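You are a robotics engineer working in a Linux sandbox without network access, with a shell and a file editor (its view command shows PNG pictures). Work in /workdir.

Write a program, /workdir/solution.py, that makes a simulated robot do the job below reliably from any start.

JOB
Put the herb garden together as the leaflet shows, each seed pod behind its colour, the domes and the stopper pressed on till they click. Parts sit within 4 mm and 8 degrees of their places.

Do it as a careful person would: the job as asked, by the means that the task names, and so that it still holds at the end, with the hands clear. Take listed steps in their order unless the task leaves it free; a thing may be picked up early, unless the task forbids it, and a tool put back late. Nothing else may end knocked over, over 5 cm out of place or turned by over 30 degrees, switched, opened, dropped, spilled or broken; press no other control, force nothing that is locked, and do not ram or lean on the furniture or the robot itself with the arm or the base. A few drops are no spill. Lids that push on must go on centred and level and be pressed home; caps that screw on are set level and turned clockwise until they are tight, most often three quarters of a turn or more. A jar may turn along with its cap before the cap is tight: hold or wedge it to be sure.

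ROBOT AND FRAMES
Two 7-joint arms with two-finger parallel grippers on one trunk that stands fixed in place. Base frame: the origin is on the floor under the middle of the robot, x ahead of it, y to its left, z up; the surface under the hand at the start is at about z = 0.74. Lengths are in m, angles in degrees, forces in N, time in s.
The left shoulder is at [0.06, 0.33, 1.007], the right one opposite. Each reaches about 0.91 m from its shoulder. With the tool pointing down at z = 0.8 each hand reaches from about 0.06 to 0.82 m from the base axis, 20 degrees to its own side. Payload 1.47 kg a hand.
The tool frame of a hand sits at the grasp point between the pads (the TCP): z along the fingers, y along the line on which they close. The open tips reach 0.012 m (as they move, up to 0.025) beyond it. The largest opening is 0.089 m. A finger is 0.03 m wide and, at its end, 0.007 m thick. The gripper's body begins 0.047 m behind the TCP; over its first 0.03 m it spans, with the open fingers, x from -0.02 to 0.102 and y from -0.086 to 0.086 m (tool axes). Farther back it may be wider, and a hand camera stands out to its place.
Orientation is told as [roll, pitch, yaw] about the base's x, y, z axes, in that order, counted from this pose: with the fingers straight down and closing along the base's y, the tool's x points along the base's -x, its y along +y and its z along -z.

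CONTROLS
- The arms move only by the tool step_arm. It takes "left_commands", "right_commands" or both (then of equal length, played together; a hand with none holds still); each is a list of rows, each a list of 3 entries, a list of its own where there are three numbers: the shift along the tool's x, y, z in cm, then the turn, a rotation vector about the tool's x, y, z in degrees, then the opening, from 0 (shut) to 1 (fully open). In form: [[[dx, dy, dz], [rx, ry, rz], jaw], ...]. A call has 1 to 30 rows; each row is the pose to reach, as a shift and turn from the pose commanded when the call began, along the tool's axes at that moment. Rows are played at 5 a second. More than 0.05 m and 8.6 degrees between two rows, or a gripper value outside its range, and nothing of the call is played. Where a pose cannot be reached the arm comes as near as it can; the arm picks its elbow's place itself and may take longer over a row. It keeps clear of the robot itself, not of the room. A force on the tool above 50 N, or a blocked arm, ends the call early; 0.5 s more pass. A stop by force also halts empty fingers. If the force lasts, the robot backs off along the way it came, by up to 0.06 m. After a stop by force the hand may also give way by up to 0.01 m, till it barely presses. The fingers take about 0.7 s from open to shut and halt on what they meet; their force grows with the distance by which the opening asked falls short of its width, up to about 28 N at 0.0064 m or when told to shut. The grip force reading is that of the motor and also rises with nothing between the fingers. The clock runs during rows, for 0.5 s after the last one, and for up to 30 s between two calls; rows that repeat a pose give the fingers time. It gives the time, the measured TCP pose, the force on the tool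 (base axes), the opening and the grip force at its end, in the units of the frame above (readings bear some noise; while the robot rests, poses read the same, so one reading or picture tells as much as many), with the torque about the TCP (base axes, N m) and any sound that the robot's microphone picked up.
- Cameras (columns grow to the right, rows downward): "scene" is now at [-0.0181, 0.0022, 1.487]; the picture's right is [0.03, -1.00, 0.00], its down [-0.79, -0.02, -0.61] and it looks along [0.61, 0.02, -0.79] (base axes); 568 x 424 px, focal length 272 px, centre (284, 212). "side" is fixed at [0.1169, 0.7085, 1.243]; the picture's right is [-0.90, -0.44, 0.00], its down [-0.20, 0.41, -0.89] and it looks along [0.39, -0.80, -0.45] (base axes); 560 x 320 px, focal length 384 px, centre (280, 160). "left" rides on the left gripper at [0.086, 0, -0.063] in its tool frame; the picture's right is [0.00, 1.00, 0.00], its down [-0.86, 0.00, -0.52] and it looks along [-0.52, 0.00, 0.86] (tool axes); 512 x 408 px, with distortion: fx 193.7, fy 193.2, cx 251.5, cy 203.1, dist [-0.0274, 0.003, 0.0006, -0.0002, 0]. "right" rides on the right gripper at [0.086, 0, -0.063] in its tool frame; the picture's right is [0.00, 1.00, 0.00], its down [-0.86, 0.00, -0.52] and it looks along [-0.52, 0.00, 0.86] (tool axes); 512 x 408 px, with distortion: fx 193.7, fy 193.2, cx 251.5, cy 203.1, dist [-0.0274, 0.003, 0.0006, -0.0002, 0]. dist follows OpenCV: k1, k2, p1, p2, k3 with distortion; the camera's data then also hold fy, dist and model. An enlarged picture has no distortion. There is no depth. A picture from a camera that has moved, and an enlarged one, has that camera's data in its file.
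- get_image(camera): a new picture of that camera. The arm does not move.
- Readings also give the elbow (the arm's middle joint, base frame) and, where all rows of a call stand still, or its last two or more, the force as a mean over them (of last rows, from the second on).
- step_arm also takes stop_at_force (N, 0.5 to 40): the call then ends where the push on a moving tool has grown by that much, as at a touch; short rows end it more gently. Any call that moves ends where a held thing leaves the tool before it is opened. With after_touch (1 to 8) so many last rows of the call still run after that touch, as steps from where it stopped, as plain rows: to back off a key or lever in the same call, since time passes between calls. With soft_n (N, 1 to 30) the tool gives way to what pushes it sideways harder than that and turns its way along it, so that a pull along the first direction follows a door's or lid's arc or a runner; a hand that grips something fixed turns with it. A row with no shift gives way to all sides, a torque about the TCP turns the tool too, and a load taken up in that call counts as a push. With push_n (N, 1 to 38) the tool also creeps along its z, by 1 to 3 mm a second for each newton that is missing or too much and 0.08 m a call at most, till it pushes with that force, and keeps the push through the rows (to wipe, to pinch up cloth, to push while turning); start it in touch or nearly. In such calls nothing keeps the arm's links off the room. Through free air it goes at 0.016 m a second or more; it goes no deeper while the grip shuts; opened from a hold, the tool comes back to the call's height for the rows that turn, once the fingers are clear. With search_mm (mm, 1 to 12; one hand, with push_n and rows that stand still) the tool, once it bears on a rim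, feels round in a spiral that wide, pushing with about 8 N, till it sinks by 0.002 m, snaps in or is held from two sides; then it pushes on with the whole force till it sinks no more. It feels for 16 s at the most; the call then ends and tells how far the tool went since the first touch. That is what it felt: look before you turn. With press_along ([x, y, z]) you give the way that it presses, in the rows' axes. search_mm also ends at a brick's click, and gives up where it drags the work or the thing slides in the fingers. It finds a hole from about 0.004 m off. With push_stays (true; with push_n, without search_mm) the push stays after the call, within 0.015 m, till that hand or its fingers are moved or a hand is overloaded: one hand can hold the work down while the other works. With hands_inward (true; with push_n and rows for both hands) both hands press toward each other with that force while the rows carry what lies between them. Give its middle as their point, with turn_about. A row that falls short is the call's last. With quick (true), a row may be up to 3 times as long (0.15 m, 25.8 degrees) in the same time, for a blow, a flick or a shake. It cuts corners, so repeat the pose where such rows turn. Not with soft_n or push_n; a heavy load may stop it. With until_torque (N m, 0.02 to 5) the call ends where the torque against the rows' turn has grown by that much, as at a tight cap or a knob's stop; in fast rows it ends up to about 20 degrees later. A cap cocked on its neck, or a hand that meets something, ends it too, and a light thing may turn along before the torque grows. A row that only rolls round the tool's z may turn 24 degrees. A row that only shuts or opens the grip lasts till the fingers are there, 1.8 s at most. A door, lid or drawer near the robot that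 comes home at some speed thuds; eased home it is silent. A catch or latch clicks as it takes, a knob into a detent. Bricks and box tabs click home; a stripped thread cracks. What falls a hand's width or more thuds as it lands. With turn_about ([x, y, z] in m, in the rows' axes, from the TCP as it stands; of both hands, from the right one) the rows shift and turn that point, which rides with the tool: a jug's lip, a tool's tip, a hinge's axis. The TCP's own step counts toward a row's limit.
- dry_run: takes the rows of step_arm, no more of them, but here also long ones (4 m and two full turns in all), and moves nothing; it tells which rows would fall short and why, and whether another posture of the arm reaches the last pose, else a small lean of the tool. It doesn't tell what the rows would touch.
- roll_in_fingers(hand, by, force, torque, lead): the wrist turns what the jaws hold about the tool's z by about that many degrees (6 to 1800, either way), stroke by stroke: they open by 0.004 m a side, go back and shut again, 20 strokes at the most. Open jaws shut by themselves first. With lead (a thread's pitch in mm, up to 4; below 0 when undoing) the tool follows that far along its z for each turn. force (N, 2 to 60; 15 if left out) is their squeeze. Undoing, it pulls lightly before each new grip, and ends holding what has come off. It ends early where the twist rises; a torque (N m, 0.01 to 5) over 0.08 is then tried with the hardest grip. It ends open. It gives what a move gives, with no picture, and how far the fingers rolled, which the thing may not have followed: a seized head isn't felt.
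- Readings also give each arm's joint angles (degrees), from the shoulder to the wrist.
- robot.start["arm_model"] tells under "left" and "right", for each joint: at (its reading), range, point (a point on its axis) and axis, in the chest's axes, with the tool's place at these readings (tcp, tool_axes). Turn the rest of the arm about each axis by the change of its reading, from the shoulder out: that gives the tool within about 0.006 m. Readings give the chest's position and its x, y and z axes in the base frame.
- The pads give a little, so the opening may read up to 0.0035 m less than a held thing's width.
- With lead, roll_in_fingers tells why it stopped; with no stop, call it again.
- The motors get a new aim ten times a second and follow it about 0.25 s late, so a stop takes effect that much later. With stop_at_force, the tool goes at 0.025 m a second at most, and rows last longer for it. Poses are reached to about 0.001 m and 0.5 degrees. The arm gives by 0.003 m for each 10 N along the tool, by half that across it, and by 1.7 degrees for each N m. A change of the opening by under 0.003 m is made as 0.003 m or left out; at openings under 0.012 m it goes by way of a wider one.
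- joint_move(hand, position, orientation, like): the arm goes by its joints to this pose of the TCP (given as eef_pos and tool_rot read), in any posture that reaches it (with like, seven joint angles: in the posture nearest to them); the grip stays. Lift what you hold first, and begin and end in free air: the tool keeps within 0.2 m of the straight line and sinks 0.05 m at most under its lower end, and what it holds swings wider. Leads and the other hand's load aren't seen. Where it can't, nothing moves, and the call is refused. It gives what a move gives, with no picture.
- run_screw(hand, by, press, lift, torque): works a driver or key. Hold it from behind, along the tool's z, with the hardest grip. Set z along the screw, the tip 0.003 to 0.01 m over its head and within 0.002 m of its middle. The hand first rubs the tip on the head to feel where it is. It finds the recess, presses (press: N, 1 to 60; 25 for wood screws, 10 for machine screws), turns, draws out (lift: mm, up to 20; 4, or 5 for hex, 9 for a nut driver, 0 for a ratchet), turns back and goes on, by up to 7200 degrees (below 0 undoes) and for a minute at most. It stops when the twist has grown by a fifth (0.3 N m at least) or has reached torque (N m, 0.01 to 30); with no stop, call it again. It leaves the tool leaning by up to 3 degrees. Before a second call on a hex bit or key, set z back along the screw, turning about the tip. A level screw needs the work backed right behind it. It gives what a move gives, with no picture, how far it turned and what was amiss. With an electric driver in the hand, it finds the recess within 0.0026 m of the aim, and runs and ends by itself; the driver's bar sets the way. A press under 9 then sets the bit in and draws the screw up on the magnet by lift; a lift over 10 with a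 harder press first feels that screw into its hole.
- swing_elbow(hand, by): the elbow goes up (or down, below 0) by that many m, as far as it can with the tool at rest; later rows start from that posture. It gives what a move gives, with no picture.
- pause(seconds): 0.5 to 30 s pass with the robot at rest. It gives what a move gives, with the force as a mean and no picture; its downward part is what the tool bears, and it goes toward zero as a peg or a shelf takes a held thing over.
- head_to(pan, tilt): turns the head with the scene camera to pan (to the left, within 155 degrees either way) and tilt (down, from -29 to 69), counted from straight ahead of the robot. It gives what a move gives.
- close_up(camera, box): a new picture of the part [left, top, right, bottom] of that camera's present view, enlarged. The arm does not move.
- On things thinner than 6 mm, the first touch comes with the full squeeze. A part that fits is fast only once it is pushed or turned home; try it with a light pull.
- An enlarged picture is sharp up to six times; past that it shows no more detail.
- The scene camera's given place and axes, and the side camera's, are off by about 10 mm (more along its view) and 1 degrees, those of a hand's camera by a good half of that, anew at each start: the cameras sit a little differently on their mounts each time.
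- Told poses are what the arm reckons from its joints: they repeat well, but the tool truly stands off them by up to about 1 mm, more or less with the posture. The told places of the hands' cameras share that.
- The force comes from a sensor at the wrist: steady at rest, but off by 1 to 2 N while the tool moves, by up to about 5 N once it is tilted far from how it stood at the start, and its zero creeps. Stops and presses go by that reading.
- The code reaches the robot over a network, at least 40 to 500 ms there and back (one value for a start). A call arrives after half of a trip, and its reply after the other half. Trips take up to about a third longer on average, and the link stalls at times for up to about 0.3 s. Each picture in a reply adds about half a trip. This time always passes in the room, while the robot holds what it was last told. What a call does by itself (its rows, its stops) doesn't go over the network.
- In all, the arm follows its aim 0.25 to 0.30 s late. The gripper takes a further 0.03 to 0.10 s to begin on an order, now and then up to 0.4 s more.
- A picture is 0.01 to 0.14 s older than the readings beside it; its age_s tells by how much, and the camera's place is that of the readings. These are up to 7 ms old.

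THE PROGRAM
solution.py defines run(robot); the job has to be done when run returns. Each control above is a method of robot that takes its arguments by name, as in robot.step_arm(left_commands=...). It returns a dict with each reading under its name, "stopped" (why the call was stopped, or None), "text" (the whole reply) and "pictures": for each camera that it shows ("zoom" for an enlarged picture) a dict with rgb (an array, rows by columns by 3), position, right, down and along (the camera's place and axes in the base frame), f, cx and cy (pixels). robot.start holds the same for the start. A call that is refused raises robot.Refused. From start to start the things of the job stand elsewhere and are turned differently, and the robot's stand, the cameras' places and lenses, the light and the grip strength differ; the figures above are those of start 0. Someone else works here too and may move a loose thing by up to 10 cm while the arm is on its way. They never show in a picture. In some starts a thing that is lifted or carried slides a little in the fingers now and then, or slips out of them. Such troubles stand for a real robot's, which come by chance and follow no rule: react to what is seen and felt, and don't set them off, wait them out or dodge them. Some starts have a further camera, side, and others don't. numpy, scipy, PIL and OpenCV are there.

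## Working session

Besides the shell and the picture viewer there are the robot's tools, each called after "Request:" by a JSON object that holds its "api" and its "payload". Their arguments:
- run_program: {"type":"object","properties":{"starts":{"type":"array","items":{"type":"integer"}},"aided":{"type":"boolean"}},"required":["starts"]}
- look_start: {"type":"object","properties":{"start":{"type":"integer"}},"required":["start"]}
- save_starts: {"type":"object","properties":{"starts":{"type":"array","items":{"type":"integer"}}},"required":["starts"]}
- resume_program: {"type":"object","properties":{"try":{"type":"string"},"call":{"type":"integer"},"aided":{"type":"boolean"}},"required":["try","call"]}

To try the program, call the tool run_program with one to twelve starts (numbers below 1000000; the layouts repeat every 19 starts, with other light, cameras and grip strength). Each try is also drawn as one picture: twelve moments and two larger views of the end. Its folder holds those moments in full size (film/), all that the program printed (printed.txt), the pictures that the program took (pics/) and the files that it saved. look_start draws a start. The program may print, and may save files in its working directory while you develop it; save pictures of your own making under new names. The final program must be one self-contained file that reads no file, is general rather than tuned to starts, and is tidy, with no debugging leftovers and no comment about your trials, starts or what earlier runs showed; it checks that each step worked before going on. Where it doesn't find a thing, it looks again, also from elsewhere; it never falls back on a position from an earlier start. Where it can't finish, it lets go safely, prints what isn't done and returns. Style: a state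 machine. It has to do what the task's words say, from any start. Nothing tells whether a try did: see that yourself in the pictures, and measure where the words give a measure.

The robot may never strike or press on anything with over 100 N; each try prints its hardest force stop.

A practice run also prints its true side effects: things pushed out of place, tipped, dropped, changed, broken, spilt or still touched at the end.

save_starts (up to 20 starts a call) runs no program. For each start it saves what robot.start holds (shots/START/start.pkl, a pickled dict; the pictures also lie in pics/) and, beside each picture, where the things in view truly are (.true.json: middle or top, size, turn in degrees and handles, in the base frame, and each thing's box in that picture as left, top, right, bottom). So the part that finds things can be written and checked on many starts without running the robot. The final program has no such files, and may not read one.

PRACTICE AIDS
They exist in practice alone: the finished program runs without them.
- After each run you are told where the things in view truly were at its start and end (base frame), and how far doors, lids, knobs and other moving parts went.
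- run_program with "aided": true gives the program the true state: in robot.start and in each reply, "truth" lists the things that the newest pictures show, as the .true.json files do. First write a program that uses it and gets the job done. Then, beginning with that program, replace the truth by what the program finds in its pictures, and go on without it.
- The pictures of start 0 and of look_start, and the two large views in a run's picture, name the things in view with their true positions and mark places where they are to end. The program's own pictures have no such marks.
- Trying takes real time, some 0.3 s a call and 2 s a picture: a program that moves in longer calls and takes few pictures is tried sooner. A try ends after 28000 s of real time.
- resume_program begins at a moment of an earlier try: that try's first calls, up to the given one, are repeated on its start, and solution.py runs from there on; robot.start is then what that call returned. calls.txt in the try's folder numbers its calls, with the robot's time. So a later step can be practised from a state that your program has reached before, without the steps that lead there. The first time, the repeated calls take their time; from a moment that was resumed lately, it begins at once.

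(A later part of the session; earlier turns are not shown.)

```bash
cd /workdir/dev; cat p1_geom.py kin.py p2_shape.py p2b_parts.py p2c_kinds.py
```

```text
import contextlib
import enum
import functools
import itertools
import math

import cv2
import numpy as np
from scipy import ndimage, optimize, spatial
from scipy.spatial.transform import Rotation

# ----------------------------------------------------------------------------------------------
# Geometry.  Poses are 4 x 4 matrices; lengths are in metres and angles in degrees.
# ----------------------------------------------------------------------------------------------

MM = 0.001
UP = np.array([0.0, 0.0, 1.0])


def pose(position=(0, 0, 0), axes=None):
    matrix = np.eye(4)
    matrix[:3, 3] = position
    if axes is not None:
        matrix[:3, :3] = axes
    return matrix


def turn(vector):
    """Rotation matrix of a rotation vector in degrees."""
    return Rotation.from_rotvec(np.asarray(vector, float), degrees=True).as_matrix()


def turn_vector(axes):
    return Rotation.from_matrix(axes).as_rotvec(degrees=True)


def flat_pose(x, y, z, yaw=0.0):
    return pose((x, y, z), turn((0, 0, yaw)))


def about(point, vector):
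    """The motion that turns round a point by a rotation vector."""
    return pose(point, turn(vector)) @ pose(-point)


def inverse(matrix):
    axes = matrix[:3, :3].T
    return pose(-axes @ matrix[:3, 3], axes)


def shifted(matrix, offset):
    return pose(matrix[:3, 3] + offset, matrix[:3, :3])


def raised(matrix, height):
    return shifted(matrix, height * UP)


def apply(matrix, points):
    return np.asarray(points) @ matrix[:3, :3].T + matrix[:3, 3]


def spread_out(points, poses):
    """Points of a frame as they stand for each of many poses of it."""
    return points @ poses[:, :3, :3].transpose(0, 2, 1) + poses[:, None, :3, 3]


def length(vectors):
    return np.linalg.norm(vectors, axis=-1)


def unit(vectors):
    return vectors / (length(vectors)[..., None] + 1e-12)


def wrap(angle):
    return (angle + 180.0) % 360.0 - 180.0


def bearing(vector):
    return math.degrees(math.atan2(vector[1], vector[0]))


def angle_between(a, b):
    return math.degrees(math.acos(np.clip(unit(a) @ unit(b), -1, 1)))


def disc(radius):
    return cv2.getStructuringElement(cv2.MORPH_ELLIPSE, (2 * radius + 1,) * 2)


def tool_axes(heading, lean=0.0):
    """Tool pointing down with its camera toward `heading`, the fingers swung that way by `lean`."""
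    return turn((0, 0, heading)) @ turn((0, -lean, 0)) @ np.diag([1.0, -1.0, -1.0])


class Kinematics:
    """Forward and inverse kinematics of one arm, for many poses at once."""

    STRAIGHT_ELBOW = 23.0
    STIFFNESS = np.array([0, 0, 0.02, 0, 0.005, 0, 0.05])
    EASY = np.array([0, 0, 0, 0, 0, 0, 145])

    def __init__(self, model, chest):
        self.zero = np.array(model["at"])
        self.low, self.high = np.array(model["range"]).T
        self.points = apply(chest, model["point"])
        self.axes = unit(np.array(model["axis"]) @ chest[:3, :3].T)
        tool = Rotation.from_matrix(np.array(model["tool_axes"]).T).as_matrix()
        self.tool = chest @ pose(model["tcp"], tool)
        self.shoulder = self.points[0]

    def forward(self, joints):
        """Tool poses, and the points and axes of the joints, for rows of joint angles."""
        count = len(joints)
        axes, shift = np.tile(np.eye(3), (count, 1, 1)), np.zeros((count, 3))
        points, directions = [], []
        for point, axis, angles in zip(self.points, self.axes, (joints - self.zero).T):
            points.append(axes @ point + shift)
            directions.append(axes @ axis)
            axes = axes @ turn(angles[:, None] * axis)
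            shift = points[-1] - axes @ point
        tools = np.tile(np.eye(4), (count, 1, 1))
        tools[:, :3, :3], tools[:, :3, 3] = axes, shift
        return tools @ self.tool, np.stack(points, 1), np.stack(directions, 1)

    def inverse(self, targets, seed=None):
        """Joint angles for tool poses, and how much room (up to 1) each leaves the arm.

        The posture is the nearest to `seed`, or else has the elbow up unless the wrist needs its help.
        """
        targets = np.asarray(targets)
        spin = self.axes[0, 2]
        wrist = targets[:, :3, 3] - 0.25 * targets[:, :3, 2] - self.shoulder
        swing = np.degrees(np.arctan2(wrist[:, 1], wrist[:, 0]))
        heading = np.degrees(np.arctan2(targets[:, 0, 1], -targets[:, 1, 1]))
        joints = np.tile([0.0, 15.0, 0.0, 95.0, 0.0, 70.0, 0.0], (len(targets), 1))
        joints[:, 0], joints[:, 6] = spin * swing, spin * wrap(swing - heading)
        if seed is not None:
            joints[:] = seed
        for round_ in range(36):
            tools, points, directions = self.forward(joints)
            twist = turn_vector(targets[:, :3, :3] @ tools[:, :3, :3].transpose(0, 2, 1))
            error = np.hstack([targets[:, :3, 3] - tools[:, :3, 3], 0.3 * np.radians(twist)])
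            lever = np.cross(directions, tools[:, None, :3, 3] - points)
            jacobian = np.concatenate([lever, 0.3 * directions], 2)
            strain = np.radians(joints - np.clip(joints, -self.EASY, self.EASY))
            pull = self.STIFFNESS * 0.8 ** round_ * (strain != 0) * (seed is None)
            normal = jacobian @ jacobian.transpose(0, 2, 1) + (pull[:, None] + 1e-4) * np.eye(7)
            drive = jacobian @ error[..., None] - (pull * strain)[..., None]
            step = np.degrees(np.linalg.solve(normal, drive)[..., 0])
            joints += step / np.maximum(1, np.abs(step).max(1, keepdims=True) / 20)
            joints[:, 3] = np.maximum(joints[:, 3], self.STRAIGHT_ELBOW + 5)
        room = np.minimum.reduce([
            (np.minimum(joints - self.low, self.high - joints).min(1) - 6) / 30,
            (joints[:, 3] - self.STRAIGHT_ELBOW - 18) / 35,
            (110 - np.abs(joints[:, 4])) / 70])
        return joints, np.where(length(error) < 0.002, np.minimum(room, 1.0), -1.0)
# ----------------------------------------------------------------------------------------------
# Shapes and views
# ----------------------------------------------------------------------------------------------


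class Solid:
    """A profile of (offset, height) points swept round a rectangle; all sizes in millimetres.

    With no rectangle the solid is a turned body.  `marks` tells which of the profile's corners
    show as an edge wherever they are in sight; the others show only as part of the outline.
    """

    def __init__(self, profile, half=(0, 0), at=(0, 0), marks=None, closed=False):
        offset, height = np.array(profile, float).T
        steps = 10 if half == (0, 0) else 4 if offset.max() > 3 else 1
        ring, outward = [], []
        for quarter, sign in enumerate([(1, 1), (-1, 1), (-1, -1), (1, -1)]):
            for angle in (quarter + np.arange(steps + (half != (0, 0))) / steps) * math.pi / 2:
                ring.append(np.multiply(sign, half) + at)
                outward.append((math.cos(angle), math.sin(angle)))
        plan = np.array(ring) + offset[:, None, None] * np.array(outward)
        self.grid = MM * np.dstack([plan, np.repeat(height[:, None], len(ring), 1)])
        self.marks = range(len(profile)) if marks is None else marks
        self.closed = closed


class Shape:
    """The faces and edges of a set of solids, and of lines printed on or cut into them."""

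    def __init__(self, solids, lines=(), clear=False):
        self.clear = clear
        triangles, edges = [], []
        for solid in solids:
            grid = solid.grid
            if solid.closed:
                rings = np.concatenate([grid, grid[:1]])
            else:
                ends = grid[[0, -1]].mean(1, keepdims=True).repeat(grid.shape[1], 1)
                rings = np.concatenate([ends[:1], grid, ends[1:]])
            a, d = rings[:-1], rings[1:]
            b, c = np.roll(a, -1, 1), np.roll(d, -1, 1)
            normal = unit(np.cross(c - a, d - b))
            triangles += [np.stack(corners, 2).reshape(-1, 3, 3) for corners in ((a, b, c), (a, c, d))]
            for index, ring in enumerate(grid):
                below = index - 1 if solid.closed else index
                marked = np.full((len(ring), 1), index in solid.marks)
                edges.append(np.hstack([ring, np.roll(ring, -1, 0), normal[below], normal[below + 1], marked]))
            sides = slice(None) if solid.closed else slice(1, -1)
            upright = [a[sides], d[sides], normal[sides], np.roll(normal[sides], 1, 1)]
            edges.append(np.dstack(upright + [np.zeros(a[sides].shape[:2])]).reshape(-1, 13))
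        for line in lines:
            up = np.tile(UP, (len(line), 1))
            edges.append(np.hstack([line, np.roll(line, -1, 0), up, up, np.ones((len(line), 1))]))
        self.triangles = np.concatenate(triangles)
        first, second = (self.triangles[:, k] - self.triangles[:, 0] for k in (1, 2))
        self.triangles = self.triangles[length(np.cross(first, second)) > 1e-10]
        self.edges = np.concatenate(edges)
        self.corners = np.unique(self.triangles.reshape(-1, 3).round(5), axis=0)
        self.middle = (self.corners.min(0) + self.corners.max(0)) / 2
        self.radius = length(self.corners - self.middle).max()

    def outline(self, eye, spacing):
        """Points and tangents along the edges that face an eye, in the shape's own frame."""
        start, end, one, other = (self.edges[:, k:k + 3] for k in (0, 3, 6, 9))
        facing = [((eye - start) * normal).sum(1) > 0 for normal in (one, other)]
        marked = (self.edges[:, 12] > 0) & (facing[0] | facing[1] | self.clear)
        shown = marked | (facing[0] != facing[1])
        start, span = start[shown], (end - start)[shown]
        total = np.concatenate([[0], np.cumsum(length(span))])
        at = np.arange(spacing / 2, total[-1], spacing)
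        index = np.searchsorted(total, at) - 1
        tangents = unit(span[index])
        return start[index] + tangents * (at - total[index])[:, None], tangents


def hidden(points, triangles, slack=0.7 * MM):
    """Which points lie behind any of the triangles, all given in a camera's frame."""
    a, b, c = triangles[:, 0], triangles[:, 1], triangles[:, 2]
    normal = np.cross(b - a, c - a)
    front = (normal * a).sum(1) < 0
    a, b, c, normal = a[front], b[front], c[front], normal[front]
    inside = np.ones((len(points), len(a)), bool)
    for first, second in ((a, b), (b, c), (c, a)):
        inside &= points @ np.cross(first, second).T < 0
    share = (normal * a).sum(1) / np.minimum(points @ normal.T, -1e-18)
    return (inside & ((1 - share) * length(points)[:, None] > slack)).any(1)


def circle(x, y, z, radius):
    angles = np.linspace(0, 2 * math.pi, 40, endpoint=False)
    return MM * np.stack([x + radius * np.cos(angles), y + radius * np.sin(angles), z + 0 * angles], 1)


def rectangle(x, y, z, half_x, half_y):
    return MM * np.array([(x + a * half_x, y + b * half_y, z) for a, b in ((1, 1), (-1, 1), (-1, -1), (1, -1))])


def block(x, y, z, size_x, size_y, size_z, bevel=0.6, marks=(1,)):
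    """A box standing at height z, with slightly rounded upright edges."""
    return Solid([(bevel, z), (bevel, z + size_z)], (size_x / 2 - bevel, size_y / 2 - bevel), (x, y), marks)


# ----------------------------------------------------------------------------------------------
# The kit and the gripper (millimetres).  A part's origin is the middle of its foot as it stands
# in the finished garden, with x along the tank and y toward the tank's socket.
# ----------------------------------------------------------------------------------------------

FULL_OPENING = 0.0889


def tip_reach(opening):
    """How far the finger tips stand beyond the TCP; the fingers swing on links as they close."""
    aside = 0.0355 - (FULL_OPENING - opening) / 2
    return 0.0129 - 0.042 + math.sqrt(0.055 ** 2 - aside ** 2)


def finger_boxes(opening):
    """The two fingers as boxes (x, y, z, sizes) in the tool's frame."""
    tip, half = tip_reach(opening) / MM, opening / MM / 2
    pieces = [(0, 37, 0, 7, 30), (20, 40, 0, 12, 22), (36, 52, 0, 22, 28), (48, 90, 3, 41, 34)]
    return [(0, side * (half + (inner + outer) / 2), tip - top, wide, outer - inner, top - low)
            for side in (1, -1) for low, top, inner, outer, wide in pieces]


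@functools.lru_cache(maxsize=64)
def finger_shape(opening):
    """The fingers as they hide things from the hand's camera, a little oversize."""
    return Shape([block(x, y, z - 1, a + 2, b + 1.5, c + 2) for x, y, z, a, b, c in finger_boxes(opening)])


def rounded_block(x, y, size_x, size_y, size_z, bevel=1.5, corner=1.5, z=0):
    profile = [(corner - bevel, 0), (corner, bevel), (corner, size_z - bevel),
               (corner - 0.3 * bevel, size_z - 0.3 * bevel), (corner - bevel, size_z)]
    return Solid([(r, z + h) for r, h in profile], (size_x / 2 - corner, size_y / 2 - corner), (x, y), ())


RING, SOCKET, FILLER = (-37.5, 22.5), (0, 73), (112, 31)
HOLES = [(-75, -10), (0, -10), (75, -10)]
LABELS = [(x, -46) for x, _ in HOLES]
HERBS = ("basil", "chive", "thyme")
DECK_TOP = 13

TANK = Shape(
    [Solid([(11, 0), (12, 1), (12, 68.8), (11.6, 69.6), (10.8, 70), (9.9, 69.6), (9.5, 68.8), (9.5, 3)],
           (123, 47), marks=()),
     Solid([(20, 3), (20, 15), (17.6, 15), (17.6, 3)], at=RING, marks=(1, 2), closed=True),
     rounded_block(*SOCKET, 36.5, 28, 70, 2, 2)],
    [rectangle(*SOCKET, 70, 12.3, 8.3)])
DECK = Shape(
    [Solid([(8.5, 0), (8.5, 9)], (123, 47), marks=()),
     Solid([(11.7, 9), (11.7, DECK_TOP)], (123, 47.2), marks=()),
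     rounded_block(0, 35, 70, 12, 19.5, z=DECK_TOP - 1.5)],
    [circle(*hole, DECK_TOP, 17.55) for hole in HOLES] + [circle(*FILLER, DECK_TOP, 9.3)]
    + [rectangle(*label, DECK_TOP, 27.1, 8.8) for label in LABELS])
FILTER = Shape([Solid([(15.1, 0), (16.1, 2), (16.1, 50.5), (14.6, 52)], marks=(2, 3))])
BASKET = Shape([Solid([(14.2, 0), (17.2, 33), (22.5, 33), (22.5, 36), (19.2, 36), (19.2, 44), (16.2, 44),
                       (16.2, 33), (12, 2)], marks=(3, 4, 5, 6))])
POD = Shape([Solid([(11.3, 0), (14.1, 22), (14.1, 55.5), (13.6, 56)], marks=(1, 3))], [circle(0, 0, 56, 5)])
DOME = Shape([Solid([(20.4, 0), (22.2, 0), (21.5, 30.1), (15, 32.3), (7.5, 33.6), (0.5, 34)], marks=(0, 1, 2))],
             [circle(0, 0, 29, 19.75)], clear=True)
STOPPER = Shape([Solid([(8.5, 0), (9, 8), (12.5, 8), (12.5, 20.1), (11, 21.6)], marks=(2, 3, 4))])
POST = Shape([block(0, 0, 0.8, 23.4, 16, 188.4, 0.8, (0, 1))])     # its edges are rounded
LAMP = Shape([rounded_block(0, 0, 36, 27.4, 34), rounded_block(0, -32, 28, 42, 13),
              rounded_block(0, -77.5, 200, 53.5, 13.8, 2, 5.4)])


TABLE = 0.74
TRAY_FLOOR = TABLE + 4 * MM
LOOSE_HEIGHT = 0.075


def lattice(low, high, spacing):
    """Points all over the faces of a box."""
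    lines = [np.linspace(a, b, 2 + int((b - a) / spacing)) for a, b in zip(low, high)]
    points = np.stack(np.meshgrid(*lines), -1).reshape(-1, 3)
    return points[((points == low) | (points == high)).any(1)]


class Rest:
    """One way for a shape to rest on a level surface, with points on it and points just beside it."""

    def __init__(self, shape, tilt, turns):
        corners = shape.corners @ turn(tilt).T
        low, high = corners.min(0), corners.max(0)
        self.pose = pose(-np.append((low + high)[:2] / 2, low[2]), turn(tilt))
        self.height, self.radius = high[2] - low[2], length((high - low)[:2]) / 2
        self.turns = turns
        random = np.random.default_rng(0)
        triangles = apply(self.pose, shape.triangles)
        area = length(np.cross(triangles[:, 1] - triangles[:, 0], triangles[:, 2] - triangles[:, 0]))
        chosen = triangles[random.choice(len(area), 48, p=area / area.sum())]
        self.inside = (chosen * random.dirichlet((1, 1, 1), 48)[..., None]).sum(1)
        plan = np.zeros((400, 400), np.uint8)
        for triangle in triangles:
            cv2.fillConvexPoly(plan, (triangle[:, :2] / MM + 200).round().astype(np.int32), 1)
        gap = ndimage.distance_transform_edt(plan == 0)
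        ring = cv2.findContours(np.uint8(gap < 4 + 40 * self.radius), cv2.RETR_EXTERNAL, cv2.CHAIN_APPROX_NONE)[0][0]
        ring = MM * (ring[np.linspace(0, len(ring), 24, endpoint=False).astype(int), 0] - 200)
        self.beside = np.array([np.insert(ring, 2, z, 1) for z in (0, self.height)])


class Grip:
    """A way to hold a part: the point `pad` mm along the edge of the finger tips lies at `point` of the part."""

    def __init__(self, width, axes, pad, point, cost=0.0, spare=16):
        self.width, self.opening, self.cost = width * MM, (width + spare) * MM, cost
        self.tool = pose(np.multiply(point, MM) - axes @ (pad * MM, 0, tip_reach(self.width)), axes)


def top_grips(width, lowest, steepest, heading=0, at=(0, 0), cost=0.0):
    """Grips from above, upright or leaning, in which the fingers reach down to `lowest` on the part."""
    return [Grip(width, tool_axes(heading, lean), -8 * np.sign(lean),
                 (*at, lowest + 7 * math.sin(math.radians(abs(lean)))), cost + (lean / 32) ** 2)
            for lean in range(-steepest, steepest + 1, 10)]


def turning_grips(shape, width, reach, from_top=False):
    """Grips down to `reach` from one end of a round part, that serve while it lies or stands on that end."""
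    radius, grips = shape.corners[:, 0].max() / MM - 3.5, []
    for lean in (-90, -70, -50, -35, -30, -25, 0, 55, 60, 65, 90):
        corner = (np.sign(lean) * radius, 0, reach + min(24, radius * math.tan(math.radians(abs(lean)))))
        grips.append(Grip(width, tool_axes(0, lean), 15 * np.sign(lean), corner, spare=14))
        if from_top:
            grips[-1].tool = about(shape.middle, (0, 180, 0)) @ grips[-1].tool
    return grips


class Kind:
    """A kind of part.

    `colour` and `tolerance` are tints (see `tint`) counted from the table's wood, `tilts` are the
    rotation vectors that lead to the ways it may rest, the likeliest first, and `likes` are the
    motions that leave it looking the same.  `turners` holds, for each rest after the first, the
    grips that turn it from there to the rest before.
    """

    def __init__(self, name, shape, colour, tolerance, grips=(), tilts=((0, 0, 0),), likes=(np.eye(4),), turners=()):
        self.name, self.shape, self.grips, self.likes, self.turners = name, shape, grips, np.array(likes), turners
        self.round = likes is SPINS
        self.ranged = shape is not POST     # whether one picture tells how far away it is
        self.colour, self.tolerance = np.array(colour), np.array(tolerance)
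        self.rests = [Rest(shape, tilt, not self.round or tilt[1] % 180 != 0) for tilt in tilts]
        self.box = lattice(shape.corners.min(0), shape.corners.max(0), 12 * MM)


def round_kind(name, shape, grips, foot, head, colour, tolerance=(0.3, 0.3, 1.0), lying=90):
    """A kind of turned part; `foot` and `head` give the width and reach of its turning grips at either end."""
    turners = [turning_grips(shape, *foot), turning_grips(shape, *head, from_top=True)]
    return Kind(name, shape, colour, tolerance, grips, [(0, 0, 0), (0, lying, 0), (0, 180, 0)], SPINS, turners)


SPINS = [flat_pose(0, 0, 0, yaw) for yaw in range(0, 360, 15)]
POST_LIKES = [about(POST.middle, vector) for vector in 180 * np.eye(4, 3)]
WHITE = (-0.22, 0.34, 0.3), (0.13, 0.13, 0.8)
POD_GRIPS = top_grips(28, 42, 30), (28, 26), (28, 15)
BASKET_GRIPS = top_grips(44.3, 22, 20) + top_grips(38, 37.2, 20, cost=2.0), (44.3, 26), (44.3, 5)
LAMP_GRIPS = top_grips(27.4, 16, 30, 0) + top_grips(27.4, 16, 30, 180) + top_grips(36, 12, 30, 90, cost=0.7)
POST_GRIPS = [Grip(width, tool_axes(heading, lean), -15, (*corner, 128), abs(lean + 45) / 50, 8)
              for width, heading, corner in ((24, 90, (0, -3.5)), (16, 0, (-7.5, 0))) for lean in range(-60, -20, 5)]
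KINDS = {kind.name: kind for kind in [
    Kind("tank", TANK, *WHITE),
    Kind("deck", DECK, (-0.27, 0.27, 0.3), (0.1, 0.1, 0.6),
         top_grips(12.5, 16, 30, 0, (0, 35)) + top_grips(12.5, 16, 30, 180, (0, 35))),
    Kind("lamp", LAMP, *WHITE, LAMP_GRIPS),
    Kind("post", POST, *WHITE, POST_GRIPS, [(90, 0, 0), (0, 90, 0)], POST_LIKES),
    round_kind("filter", FILTER, top_grips(32, 34, 30), (32, 16), (32, 16), (-0.72, 0.83, -0.7)),
    round_kind("basket", BASKET, *BASKET_GRIPS, (-0.1, 0.3, -2.0), (0.3, 0.3, 0.8), 76),
    round_kind("basil", POD, *POD_GRIPS, (-0.75, -0.3, -0.8)),
    round_kind("chive", POD, *POD_GRIPS, (0.2, 1.0, -0.7)),
    round_kind("thyme", POD, *POD_GRIPS, (0.5, -0.35, -0.7), (0.2, 0.3, 1.2)),
    round_kind("stopper", STOPPER, top_grips(25, 10.3, 30), (25, 13.5), (17.5, 14.5), (-0.68, 0.82, -0.45)),
    round_kind("dome", DOME, top_grips(44, 12, 30), (44, 9), (44, 12), (-0.11, 0.25, -0.3), (0.13, 0.13, 0.5))]}


class Thing:
    """A part of the kit: where it was found, and where it was last seen.  A stray lies on or against others."""

    def __init__(self, kind, place, stray=False):
        self.kind, self.shape, self.origin, self.pose, self.stray = kind, kind.shape, place, place, stray

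    @property
    def middle(self):
        return apply(self.pose, self.shape.middle)

    @property
    def rest(self):
        """Which of its kind's ways to rest it is nearest to."""
        ups = (self.pose @ self.kind.likes)[:, 2, :3]
        return int(np.argmax([(ups @ rest.pose[2, :3]).max() for rest in self.kind.rests]))

    @property
    def twin(self):
        """The pose that is most easily mistaken for its own: on its other side, end for end or upside down."""
        turns = self.kind.rests[self.rest].turns
        vector = (0, 0, 90) if self.shape is POST else 180 * self.pose[2, :3] if turns else (0, 180, 0)
        twin = self.pose @ about(self.shape.middle * UP, vector)
        own, other = (apply(place, self.shape.corners)[:, 2].min() for place in (self.pose, twin))
        return raised(twin, own - other)

    @property
    def top(self):
        return apply(self.pose, self.shape.corners)[:, 2].max()


class Seat:
    """A part's place (mm, in the tank's frame) and how it goes in.

    The part meets the earlier part `host` when it is `depth` above its place, and should sink by
    itself till it is less than `free` above it.  From `slack` above it, it slides home when let go,
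    or else is pushed home with `force`, and may click.  In its place it tilts by `slant` at most.
    """

    def __init__(self, name, kind, place, host, depth, free, slack, force=0, clicks=False, slant=5):
        self.name, self.kind, self.pose, self.host = name, KINDS[kind], pose(np.multiply(place, MM)), host
        self.depth, self.free, self.slack = depth * MM, free * MM, slack * MM
        self.force, self.clicks, self.slant = force, clicks, slant


def leaflet(herbs):
    """The leaflet's steps, for a deck whose labels show the herbs in this order."""
    holes = list(zip(herbs, HOLES))
    return [
        Seat("filter", "filter", (*RING, 7), "tank", 8, 10, 10, force=18),
        Seat("deck", "deck", (0, 0, 61.8), "tank", 8, -2, 4, slant=0.8),
        *[Seat(f"{herb} basket", "basket", (*hole, 42), "deck", 33, 15, 20) for herb, hole in holes],
        *[Seat(f"{herb} pod", herb, (*hole, 46), f"{herb} basket", 40, 3.5, 20) for herb, hole in holes],
        *[Seat(f"{herb} dome", "dome", (*hole, 77.5), f"{herb} basket", 8.5, 4.5, 4.5, force=21, clicks=True)
          for herb, hole in holes],
        Seat("stopper", "stopper", (*FILLER, 66), "deck", 8.8, 4.5, 4.5, force=21, clicks=True),
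        Seat("post", "post", (*SOCKET, 30), "tank", 40, 3.5, 20),
        Seat("lamp", "lamp", (*SOCKET, 193), "post", 27, 1, 3)]
```

```bash
cd /workdir/dev; cat p3_vision.py p3b_find.py
```

```text
# ----------------------------------------------------------------------------------------------
# Fitting shapes to pictures
# ----------------------------------------------------------------------------------------------


def camera_pose(picture):
    axes = np.array([picture["right"], picture["down"], picture["along"]]).T
    return pose(picture["position"], Rotation.from_matrix(axes).as_matrix())


class View:
    """An enlarged picture of a hand's camera, with the hand as it stood."""

    DIRECTIONS = 8

    def __init__(self, picture, hand):
        self.told = camera_pose(picture)
        self.focal, self.centre = picture["f"], np.array([picture["cx"], picture["cy"]])
        self.hand, self.tool, self.opening = hand, hand.pose, hand.opening
        self.image = cv2.GaussianBlur(picture["rgb"].astype(np.float32), (0, 0), 1.0)
        self.size = np.array(self.image.shape[1::-1])
        self.noise = max(0.3, float(np.percentile(length(self.slope(0)), 35)))
        self.edge_maps = {}

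    @property
    def camera(self):
        return self.told @ self.hand.mount

    def pixels(self, points):
        """Where points given in the camera's frame show in the picture."""
        return self.centre + self.focal * points[..., :2] / np.maximum(points[..., 2:], 0.01)

    def project(self, points):
        return self.pixels(apply(inverse(self.camera), points))

    def contains(self, pixels, margin=4):
        return ((pixels >= margin) & (pixels < self.size - 1 - margin)).all(-1)

    def cast(self, pixels, height):
        """Where the rays through pixels meet the level plane at a height."""
        rays = np.insert((np.asarray(pixels) - self.centre) / self.focal, 2, 1.0, axis=-1) @ self.camera[:3, :3].T
        return self.camera[:3, 3] + rays * ((height - self.camera[2, 3]) / np.minimum(rays[..., 2:], -0.05))

    def scale(self, point):
        """Pixels to the metre at a point."""
        return self.focal / max(0.05, apply(inverse(self.camera), point)[2])

    def slope(self, angle):
        """How fast the colours change along a direction (radians) in the picture."""
        kernel = np.outer((1, 2, 1), (-1, 0, 1)) / 8
        return cv2.filter2D(self.image, -1, math.cos(angle) * kernel + math.sin(angle) * kernel.T)

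    def edge_map(self, radius):
        """For each direction, how clear (0 to 255) an edge across it lies within so many pixels."""
        if radius not in self.edge_maps:
            if radius == 0:
                across = [length(self.slope(k * math.pi / self.DIRECTIONS)) for k in range(self.DIRECTIONS)]
                maps = []
                for k, layer in enumerate(across):
                    clean = np.maximum(layer - across[k - self.DIRECTIONS // 2] - self.noise, 0)
                    ridge = layer / (cv2.dilate(layer, np.ones((3, 3))) + 1e-6)
                    maps.append(255 * clean / (clean + 3 * self.noise) * ridge ** 4)
            else:
                maps = [cv2.GaussianBlur(cv2.dilate(layer, disc(radius)), (0, 0), 0.6 * radius)
                        for layer in self.edge_map(0)]
            self.edge_maps[radius] = np.array(maps, np.uint8)
        return self.edge_maps[radius]

    def edge_points(self, shape, placed, others=(), count=300):
        """A placed shape's edge points that are in sight, with their pixels and the edges' normals."""
        to_camera = inverse(self.camera)
        local = to_camera @ placed
        eye = inverse(local)[:3, 3]
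        points, tangents = shape.outline(eye, 5 / self.scale(apply(placed, shape.middle)))
        seen = apply(local, points)
        index = np.flatnonzero(self.contains(self.pixels(seen)) & (seen[:, 2] > 0.03))
        index = index[np.unique(np.linspace(0, len(index) - 1, min(len(index), 2 * count)).astype(int))]
        screens = [(shape, placed), (finger_shape(self.opening), self.tool)]
        for other, place in screens + [(thing.shape, thing.pose) for thing in others]:
            if not other.clear and len(index):
                index = index[~hidden(seen[index], apply(to_camera @ place, other.triangles))]
        index = index[::max(1, round(len(index) / count))]
        pixels = self.pixels(seen[index])
        along = unit(self.pixels(apply(local, points[index] + 1e-4 * tangents[index])) - pixels)
        return points[index], pixels, along[:, ::-1] * (-1, 1)

    def nearest_edges(self, pixels, normals, reach):
        """The picture's edges within reach along the normals: their pixels and how clear they are."""
        steps = np.arange(-reach - 1.5, reach + 1.6, 0.5)
        profile = 0
        for aside in (-2, 0, 2):
            spots = (pixels + aside * normals[:, ::-1] * (-1, 1))[:, None] + steps[:, None] * normals[:, None]
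            profile += cv2.remap(self.image, spots.astype(np.float32), None, cv2.INTER_LINEAR,
                                 borderMode=cv2.BORDER_REPLICATE) / 3
        slope = length(profile[:, 4:] - profile[:, :-4]) / 2
        before, here, after = slope[:, :-2], slope[:, 1:-1], slope[:, 2:]
        strength = np.maximum(here - self.noise, 0)
        strength = strength / (strength + 2 * self.noise) * ((here >= before) & (here > after))
        offset = steps[3:-3] + 0.25 * (before - after) / np.minimum(before - 2 * here + after, -1e-6)
        best = np.arange(len(pixels)), (strength * np.exp(-(steps[3:-3] / reach) ** 2)).argmax(1)
        return pixels + np.clip(offset[best], -reach, reach)[:, None] * normals, strength[best]


def nudge(frame, changes):
    """Motions of the base frame for changes (mm and degrees, last axis) counted in `frame`."""
    motion = np.tile(np.eye(4), changes.shape[:-1] + (1, 1))
    motion[..., :3, :3], motion[..., :3, 3] = turn(changes[..., 3:]), MM * changes[..., :3]
    return frame @ motion @ inverse(frame)


class Fit:
    """A shape fitted to views, starting from a guess.

    `spread` holds the guess's likely errors along and about the axes of `frame` (mm, degrees;
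    0 where it is known).  `others` are things that may stand in the way.
    """

    def __init__(self, views, shape, guess, spread, frame=None, others=()):
        self.views, self.shape, self.guess, self.others = views, shape, guess, others
        self.spread = np.array(spread, float)
        self.frame = guess if frame is None else frame
        self.change = np.zeros(6)
        self.quality, self.count, self.matches = 0.0, 0, []
        self.search()
        for reach in (0.7 * MM, 0.45 * MM, 0.45 * MM):
            self.refine(reach)

    @property
    def pose(self):
        return nudge(self.frame, self.change) @ self.guess

    def pixels(self, view, points, changes):
        local = inverse(view.camera) @ nudge(self.frame, changes) @ self.guess
        return view.pixels(points @ np.swapaxes(local[..., :3, :3], -1, -2) + local[..., None, :3, 3])

    def search(self):
        """Tries many poses on the edge maps, then ever closer round the best ones."""
        random = np.random.default_rng(0)
        lever = np.array([1.0] * 3 + [math.radians(self.shape.radius / MM) * 0.7] * 3)
        widest = (self.spread * lever).max()
        grain = max(0.4, widest / 5)
        changes = random.normal(size=(int(np.clip(1500 * widest, 1500, 6000)), 6)) * self.spread
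        changes[0] = 0
        while True:
            score, total = np.zeros(len(changes)), 0
            for view in self.views:
                points, _, normals = view.edge_points(self.shape, self.pose, self.others, 120)
                radius = grain * MM * view.scale(apply(self.pose, self.shape.middle))
                maps = view.edge_map(2 ** int(np.clip(round(math.log2(radius) - 0.5), 0, 4)))
                direction = np.arctan2(normals[:, 1], normals[:, 0]) * view.DIRECTIONS / math.pi
                direction = direction.round().astype(int) % view.DIRECTIONS
                for part in np.array_split(np.arange(len(changes)), len(changes) // 750):
                    spots = np.clip(self.pixels(view, points, changes[part]) + 0.5, 0, view.size - 1).astype(int)
                    score[part] += maps[direction, spots[..., 1], spots[..., 0]].sum(1) / 255
                total += len(points)
            score = score / max(total, 1) - 0.004 * ((changes / (self.spread + 1e-9)) ** 2).sum(1)
            best = changes[np.argsort(-score)[:40]]
            self.change = best[0]
            if grain < 0.2:
                return
            steps = random.normal(size=(40, 40, 6)) * np.minimum(0.8 * grain / lever, 0.5 * self.spread)
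            steps[0] = 0
            changes = (best + steps).reshape(-1, 6)
            grain *= 0.55

    def refine(self, reach):
        """Pairs the shape's edges with the nearest in the pictures and solves for the pose."""
        self.matches = []
        for view in self.views:
            points, pixels, normals = view.edge_points(self.shape, self.pose, self.others)
            if len(points):
                span = max(1.5, reach * view.scale(apply(self.pose, self.shape.middle)))
                self.matches.append((view, points, normals, span, *view.nearest_edges(pixels, normals, span)))
        if not self.matches:
            return
        clearness = np.concatenate([match[-1] for match in self.matches])
        for _ in range(4):
            trials = self.change + 0.01 * np.vstack([np.zeros(6), np.diag(self.spread)])
            gaps = np.hstack([((self.pixels(view, points, trials) - found) * normals).sum(-1) / span
                              for view, points, normals, span, found, _ in self.matches])
            slopes = (gaps[1:] - gaps[0]) / 0.01
            weighted = slopes * clearness / (1 + (gaps[0] / 0.35) ** 2) * 1.5
            prior = self.change / (self.spread + 1e-9)
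            self.change = self.change - self.spread * np.linalg.solve(
                weighted @ slopes.T + np.eye(6), weighted @ gaps[0] + prior)
        self.count = len(clearness)
        self.quality = float((clearness * np.exp(-(gaps[0] / 0.7) ** 2)).mean())


def likeliest(expected, *others, doubt=1.25):
    """The expected fit, unless another is better by a factor."""
    return max([expected, *others], key=lambda fit: fit.quality * (doubt if fit is expected else 1))


# ----------------------------------------------------------------------------------------------
# Finding things
# ----------------------------------------------------------------------------------------------


WOOD = (0, 0, -0.2), (0.12, 0.12, 1.0)
TRAY = (0.04, 0.14, -0.7), (0.12, 0.14, 1.2)


def tint(image):
    """Log ratios of red and of blue to green, and log brightness; light only adds to these."""
    red, green, blue = np.moveaxis(np.log(image + 4), -1, 0)
    return np.stack([red - green, blue - green, (red + green + blue) / 3], -1)


def wood_tint(views):
    """The tint of the table top, which is most of what is warm and bright in views of the table."""
    tints = np.concatenate([tint(view.image[::4, ::4]).reshape(-1, 3) for view in views])
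    warm = tints[tints[:, 1] < -0.15]
    return np.median(warm[warm[:, 2] > np.median(warm[:, 2])], 0)


def likeness(view, colour, tolerance):
    """How well each pixel of a view matches a colour, from 0 to 1."""
    off = (tint(view.image) - view.hand.wood - colour) / tolerance
    return 1 / (1 + (0.7 * (off ** 2).sum(-1)) ** 2)


def covered(view, things, margin):
    """The pixels of a view that things or the hand's own fingers cover."""
    mask = np.zeros(view.size[::-1], np.uint8)
    for shape, place in [(finger_shape(view.opening), view.tool)] + [(t.shape, t.pose) for t in things]:
        for triangle in view.project(apply(place, shape.triangles)).round().astype(np.int32):
            cv2.fillConvexPoly(mask, triangle, 1)
    return cv2.dilate(mask, np.ones((2 * margin + 1,) * 2)) > 0


def sample(view, layer, points):
    """The values of a picture's layer where points show; NaN outside the picture."""
    pixels = view.project(points)
    column, row = np.moveaxis(np.clip(pixels.round(), 0, view.size - 1).astype(int), -1, 0)
    return np.where(view.contains(pixels, 0)[..., None], layer[row, column], np.nan)


def best_sample(views, layers, points):
    """The highest value that any view's layer has where points show; NaN where none shows them."""
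    return np.fmax.reduce([sample(view, layer[..., None], points)[..., 0] for view, layer in zip(views, layers)])


def bareness(view):
    """How well each pixel matches the table's wood or the trays."""
    return np.maximum(likeness(view, *WOOD), likeness(view, *TRAY))


def patch_score(views, layers, rest, spots):
    """How well views show a thing's colour on it and bare ground beside it, for rows of (x, y, z, yaw)."""
    cos, sin = np.cos(np.radians(spots[:, 3:])), np.sin(np.radians(spots[:, 3:]))
    x, y, z = np.concatenate([rest.inside, *rest.beside]).T
    points = np.stack([cos * x - sin * y, sin * x + cos * y, z + 0 * cos], -1) + spots[:, None, :3]
    total, weight = 0, 0
    for view, layer in zip(views, layers):
        inside, low, high = np.split(sample(view, layer, points), [len(rest.inside), -len(rest.beside[1])], 1)
        seen = np.isfinite(inside[..., 0]).mean(1)
        beside = np.nan_to_num(np.fmax(low[..., 1], high[..., 1]), nan=0.6).mean(1)
        total, weight = total + np.nan_to_num(inside[..., 0]).mean(1) * beside * seen ** 2, weight + seen ** 3
    return total / np.maximum(weight, 1)


def proposals(views, layers, rest, floor, count):
    """The likeliest distinct places of a thing that rests in a given way, with their scores."""
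    random = np.random.default_rng(0)
    step = np.array([1, 1, 0, 0]) * (2 * MM + rest.radius / 12) + [0, 0, 0, 8 * rest.turns]
    seeds = np.concatenate([view.cast(np.argwhere(layer[..., 0] > 0.3)[:, ::-1], floor + rest.height / 2)
                            for view, layer in zip(views, layers)])
    seeds = np.unique((seeds[:, :2] / step[0] / 2).round(), axis=0) * step[0] * 2
    yaws = np.arange(0, 360, 12) if rest.turns else [0]
    spots = np.array([(x, y, floor, yaw) for x, y in seeds for yaw in yaws]).reshape(-1, 4)
    scores = np.concatenate([patch_score(views, layers, rest, part) for part in np.array_split(spots, 20)])
    found = []
    while len(found) < count and len(spots) and scores.max() > 0.15:
        best = first = spots[scores.argmax()]
        for shrink in (1, 1, 0.7, 0.5, 0.3, 0.2):
            trials = np.vstack([best, best + shrink * step * random.normal(size=(200, 4))])
            trial_scores = patch_score(views, layers, rest, trials)
            best = trials[trial_scores.argmax()]
        found.append((trial_scores.max(), flat_pose(*best) @ rest.pose))
        for spot in (first, best):
            near = length(spots[:, :2] - spot[:2]) < 0.015 + 0.6 * rest.radius
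            scores[near & (np.abs(wrap(spots[:, 3] - spot[3])) < 60)] = 0
    return found


def colour_layers(views, kind, known):
    """For each view: where it shows the kind's colour, and where bare ground, leaving out known things."""
    layers = []
    for view in views:
        colour = likeness(view, kind.colour, kind.tolerance)
        layers.append(np.dstack([colour, np.clip(bareness(view) - colour, 0, 1)]))
        layers[-1][covered(view, known, 2)] = np.nan
    return layers


def showing(views, point, margin=20):
    return [view for view in views if view.contains(view.project(point), margin)]


def detect(views, kind, known, count, floor=TRAY_FLOOR, unsure=1.5, least=0.14):
    """Up to `count` things of a kind, besides the known things, that rest within about `unsure` mm of a height."""
    layers = colour_layers(views, kind, known)
    rated = []
    for rank, rest in enumerate(kind.rests):
        for score, guess in proposals(views, layers, rest, floor, count + 3):
            middle = apply(guess, kind.shape.middle)
            if score > 0.25:
                slack = 3 + 30 * rest.radius
                spread = (slack, slack, unsure * kind.ranged, 0, 0, 3 * rest.turns)
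                fit = Fit(showing(views, middle, 0), kind.shape, guess, spread, pose(middle), known)
                if score * fit.quality > least:
                    rated.append((score * fit.quality * (0.7 if rank else 1), Thing(kind, fit.pose)))
    found = []
    for _, thing in sorted(rated, key=lambda entry: -entry[0]):
        if all(length(thing.middle - other.middle) > 0.03 for other in found):
            found.append(thing)
    return found[:count]


class Blob:
    """The space near a point that views show in a kind's colour, leaving out known things of that colour."""

    CELL = 4 * MM

    def __init__(self, views, kind, near, known):
        self.kind, self.corner = kind, np.append(near[:2] - 0.18, TABLE)
        self.grid = self.corner + self.CELL * np.stack(np.indices((90, 90, 40)), -1)
        alike = [thing for thing in known if length((thing.kind.colour - kind.colour) / kind.tolerance) < 0.3]
        layers = [likeness(view, kind.colour, kind.tolerance) for view in views]
        shown = np.array([sample(view, np.where(covered(view, alike, 2), np.nan, layer)[..., None], self.grid)[..., 0]
                          for view, layer in zip(views, layers)])
        self.density = (np.nansum(shown, 0) / np.maximum(np.isfinite(shown).sum(0) + 0.3, 2.5)) ** 2

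    def fill(self, poses, beside=False):
        """The mean density on the kind's shape, or just beside it, for each of many poses."""
        rest = self.kind.rests[0]
        points = apply(inverse(rest.pose), np.vstack(rest.beside) if beside else rest.inside)
        cells = (spread_out(points, poses) - self.corner) / self.CELL
        return ndimage.map_coordinates(self.density, np.moveaxis(cells, -1, 0), order=1).mean(1)

    def guesses(self, count):
        """Poses in many attitudes in which the kind's shape fills the densest places well."""
        shape, turns, random = self.kind.shape, not self.kind.round, np.random.default_rng(0)
        attitudes = [turn((0, 0, 137.5 * index)) @ turn((0, math.degrees(math.acos(z)), 0)) @ turn((0, 0, spin))
                     for index, z in enumerate(np.linspace(1, -1, 30)) for spin in range(0, 360, 45 if turns else 360)]
        spread = np.repeat((min(40, shape.radius / MM), 60 * turns), 3)
        blur, rated = ndimage.gaussian_filter(self.density, shape.radius / self.CELL / 3, mode="constant"), []
        for _ in range(3):
            peak = self.grid[np.unravel_index(blur.argmax(), blur.shape)]
            blur[length(self.grid - peak) < 1.3 * shape.radius] = 0
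            poses = np.array([pose(peak, axes) @ pose(-shape.middle) for axes in attitudes])
            for step in (0.3, 0.3, 0.2, 0.2, 0.1, 0.1, 0.05):
                changes = np.vstack([np.zeros(6), step * spread * random.normal(size=(39, 6))])
                trials = (poses[:, None] @ nudge(pose(shape.middle), changes)).reshape(-1, 4, 4)
                scores = (self.fill(trials) - 0.7 * self.fill(trials, beside=True)).reshape(len(poses), -1)
                poses = trials[len(changes) * np.arange(len(poses)) + scores.argmax(1)]
            rated += zip(scores.max(1), poses)
        rated.sort(key=lambda entry: -entry[0])
        return [place for score, place in rated[:count] if score > max(0.05, 0.4 * rated[0][0])]


def find_stray(views, kind, near, known):
    """The things of a kind (one at most) that lie near a point in whatever pose, as a dropped one may."""
    blob, shape, fits = Blob(views, kind, near, known), kind.shape, []
    guesses = blob.guesses(45)
    for spread in ((4, 4, 4, 10, 10, 5), (2, 2, 2, 6, 6, 2)):
        fits = [Fit(showing(views, apply(guess, shape.middle), 0), shape, guess, spread, guess @ pose(shape.middle), known)
                for guess in guesses]
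        fits.sort(key=lambda fit: -fit.quality * math.sqrt(blob.fill(fit.pose[None])[0]))
        guesses = [fit.pose for fit in fits[:5]]
    return [Thing(kind, fit.pose, stray=True) for fit in fits[:1] if fit.quality > 0.33]


def still_there(views, thing, others):
    """Whether the views that show a thing's place show the thing."""
    seeing, kind = showing(views, thing.middle), thing.kind
    if not seeing:
        return True
    skin = apply(thing.pose @ inverse(kind.rests[0].pose), kind.rests[0].inside)
    colour = [sample(view, likeness(view, kind.colour, kind.tolerance)[..., None], skin) for view in seeing]
    fit = Fit(seeing, thing.shape, thing.pose, (1.5, 1.5, 1, 0, 0, 0.7), pose(thing.middle), others)
    return np.nanmean(colour) > 0.35 and fit.quality > 0.25


def read_labels(views, deck):
    """The herbs whose colours the deck's labels show, hole by hole."""
    labels = MM * np.array([lattice((x - 22, y - 5, DECK_TOP), (x + 22, y + 5, DECK_TOP), 3) for x, y in LABELS])
    tints = np.hstack([sample(view, tint(view.image) - view.hand.wood, apply(deck.pose, labels)) for view in views])
    hues = unit(np.array([KINDS[herb].colour - deck.kind.colour for herb in HERBS])[:, :2])
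    strengths = np.nanpercentile((tints - deck.kind.colour)[..., :2] @ hues.T, 75, axis=1)
    herbs = [HERBS[row.argmax()] for row in strengths if row.max() > 0.12]
    if len(set(herbs)) < len(HERBS):
        raise Setback("the deck's labels can't be read")
    return herbs


def solve_mount(fits):
    """How a camera truly sits on its mount, from fits of one level thing seen from several sides.

    Returns the mount's correction, the thing's pose and the typical gap (mm) between shape and pictures.
    """
    place = fits[0].guess

    def gaps(values):
        mount, placed = nudge(np.eye(4), values[:6]), nudge(place, values[6:]) @ place
        rows = [values / (15, 15, 15, 2, 2, 2, 30, 30, 0.01, 0.02, 0.02, 5)]
        for view, points, normals, _, found, clearness in (match for fit in fits for match in fit.matches):
            pixels = view.pixels(apply(inverse(view.told @ mount) @ placed, points))
            rows.append(((pixels - found) * normals).sum(1) * clearness / view.scale(place[:3, 3]) / MM)
        return np.concatenate(rows)

    best = optimize.least_squares(gaps, np.zeros(12), loss="soft_l1")
    return nudge(np.eye(4), best.x[:6]), nudge(place, best.x[6:]) @ place, float(np.sqrt(np.mean(best.fun ** 2)))
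```

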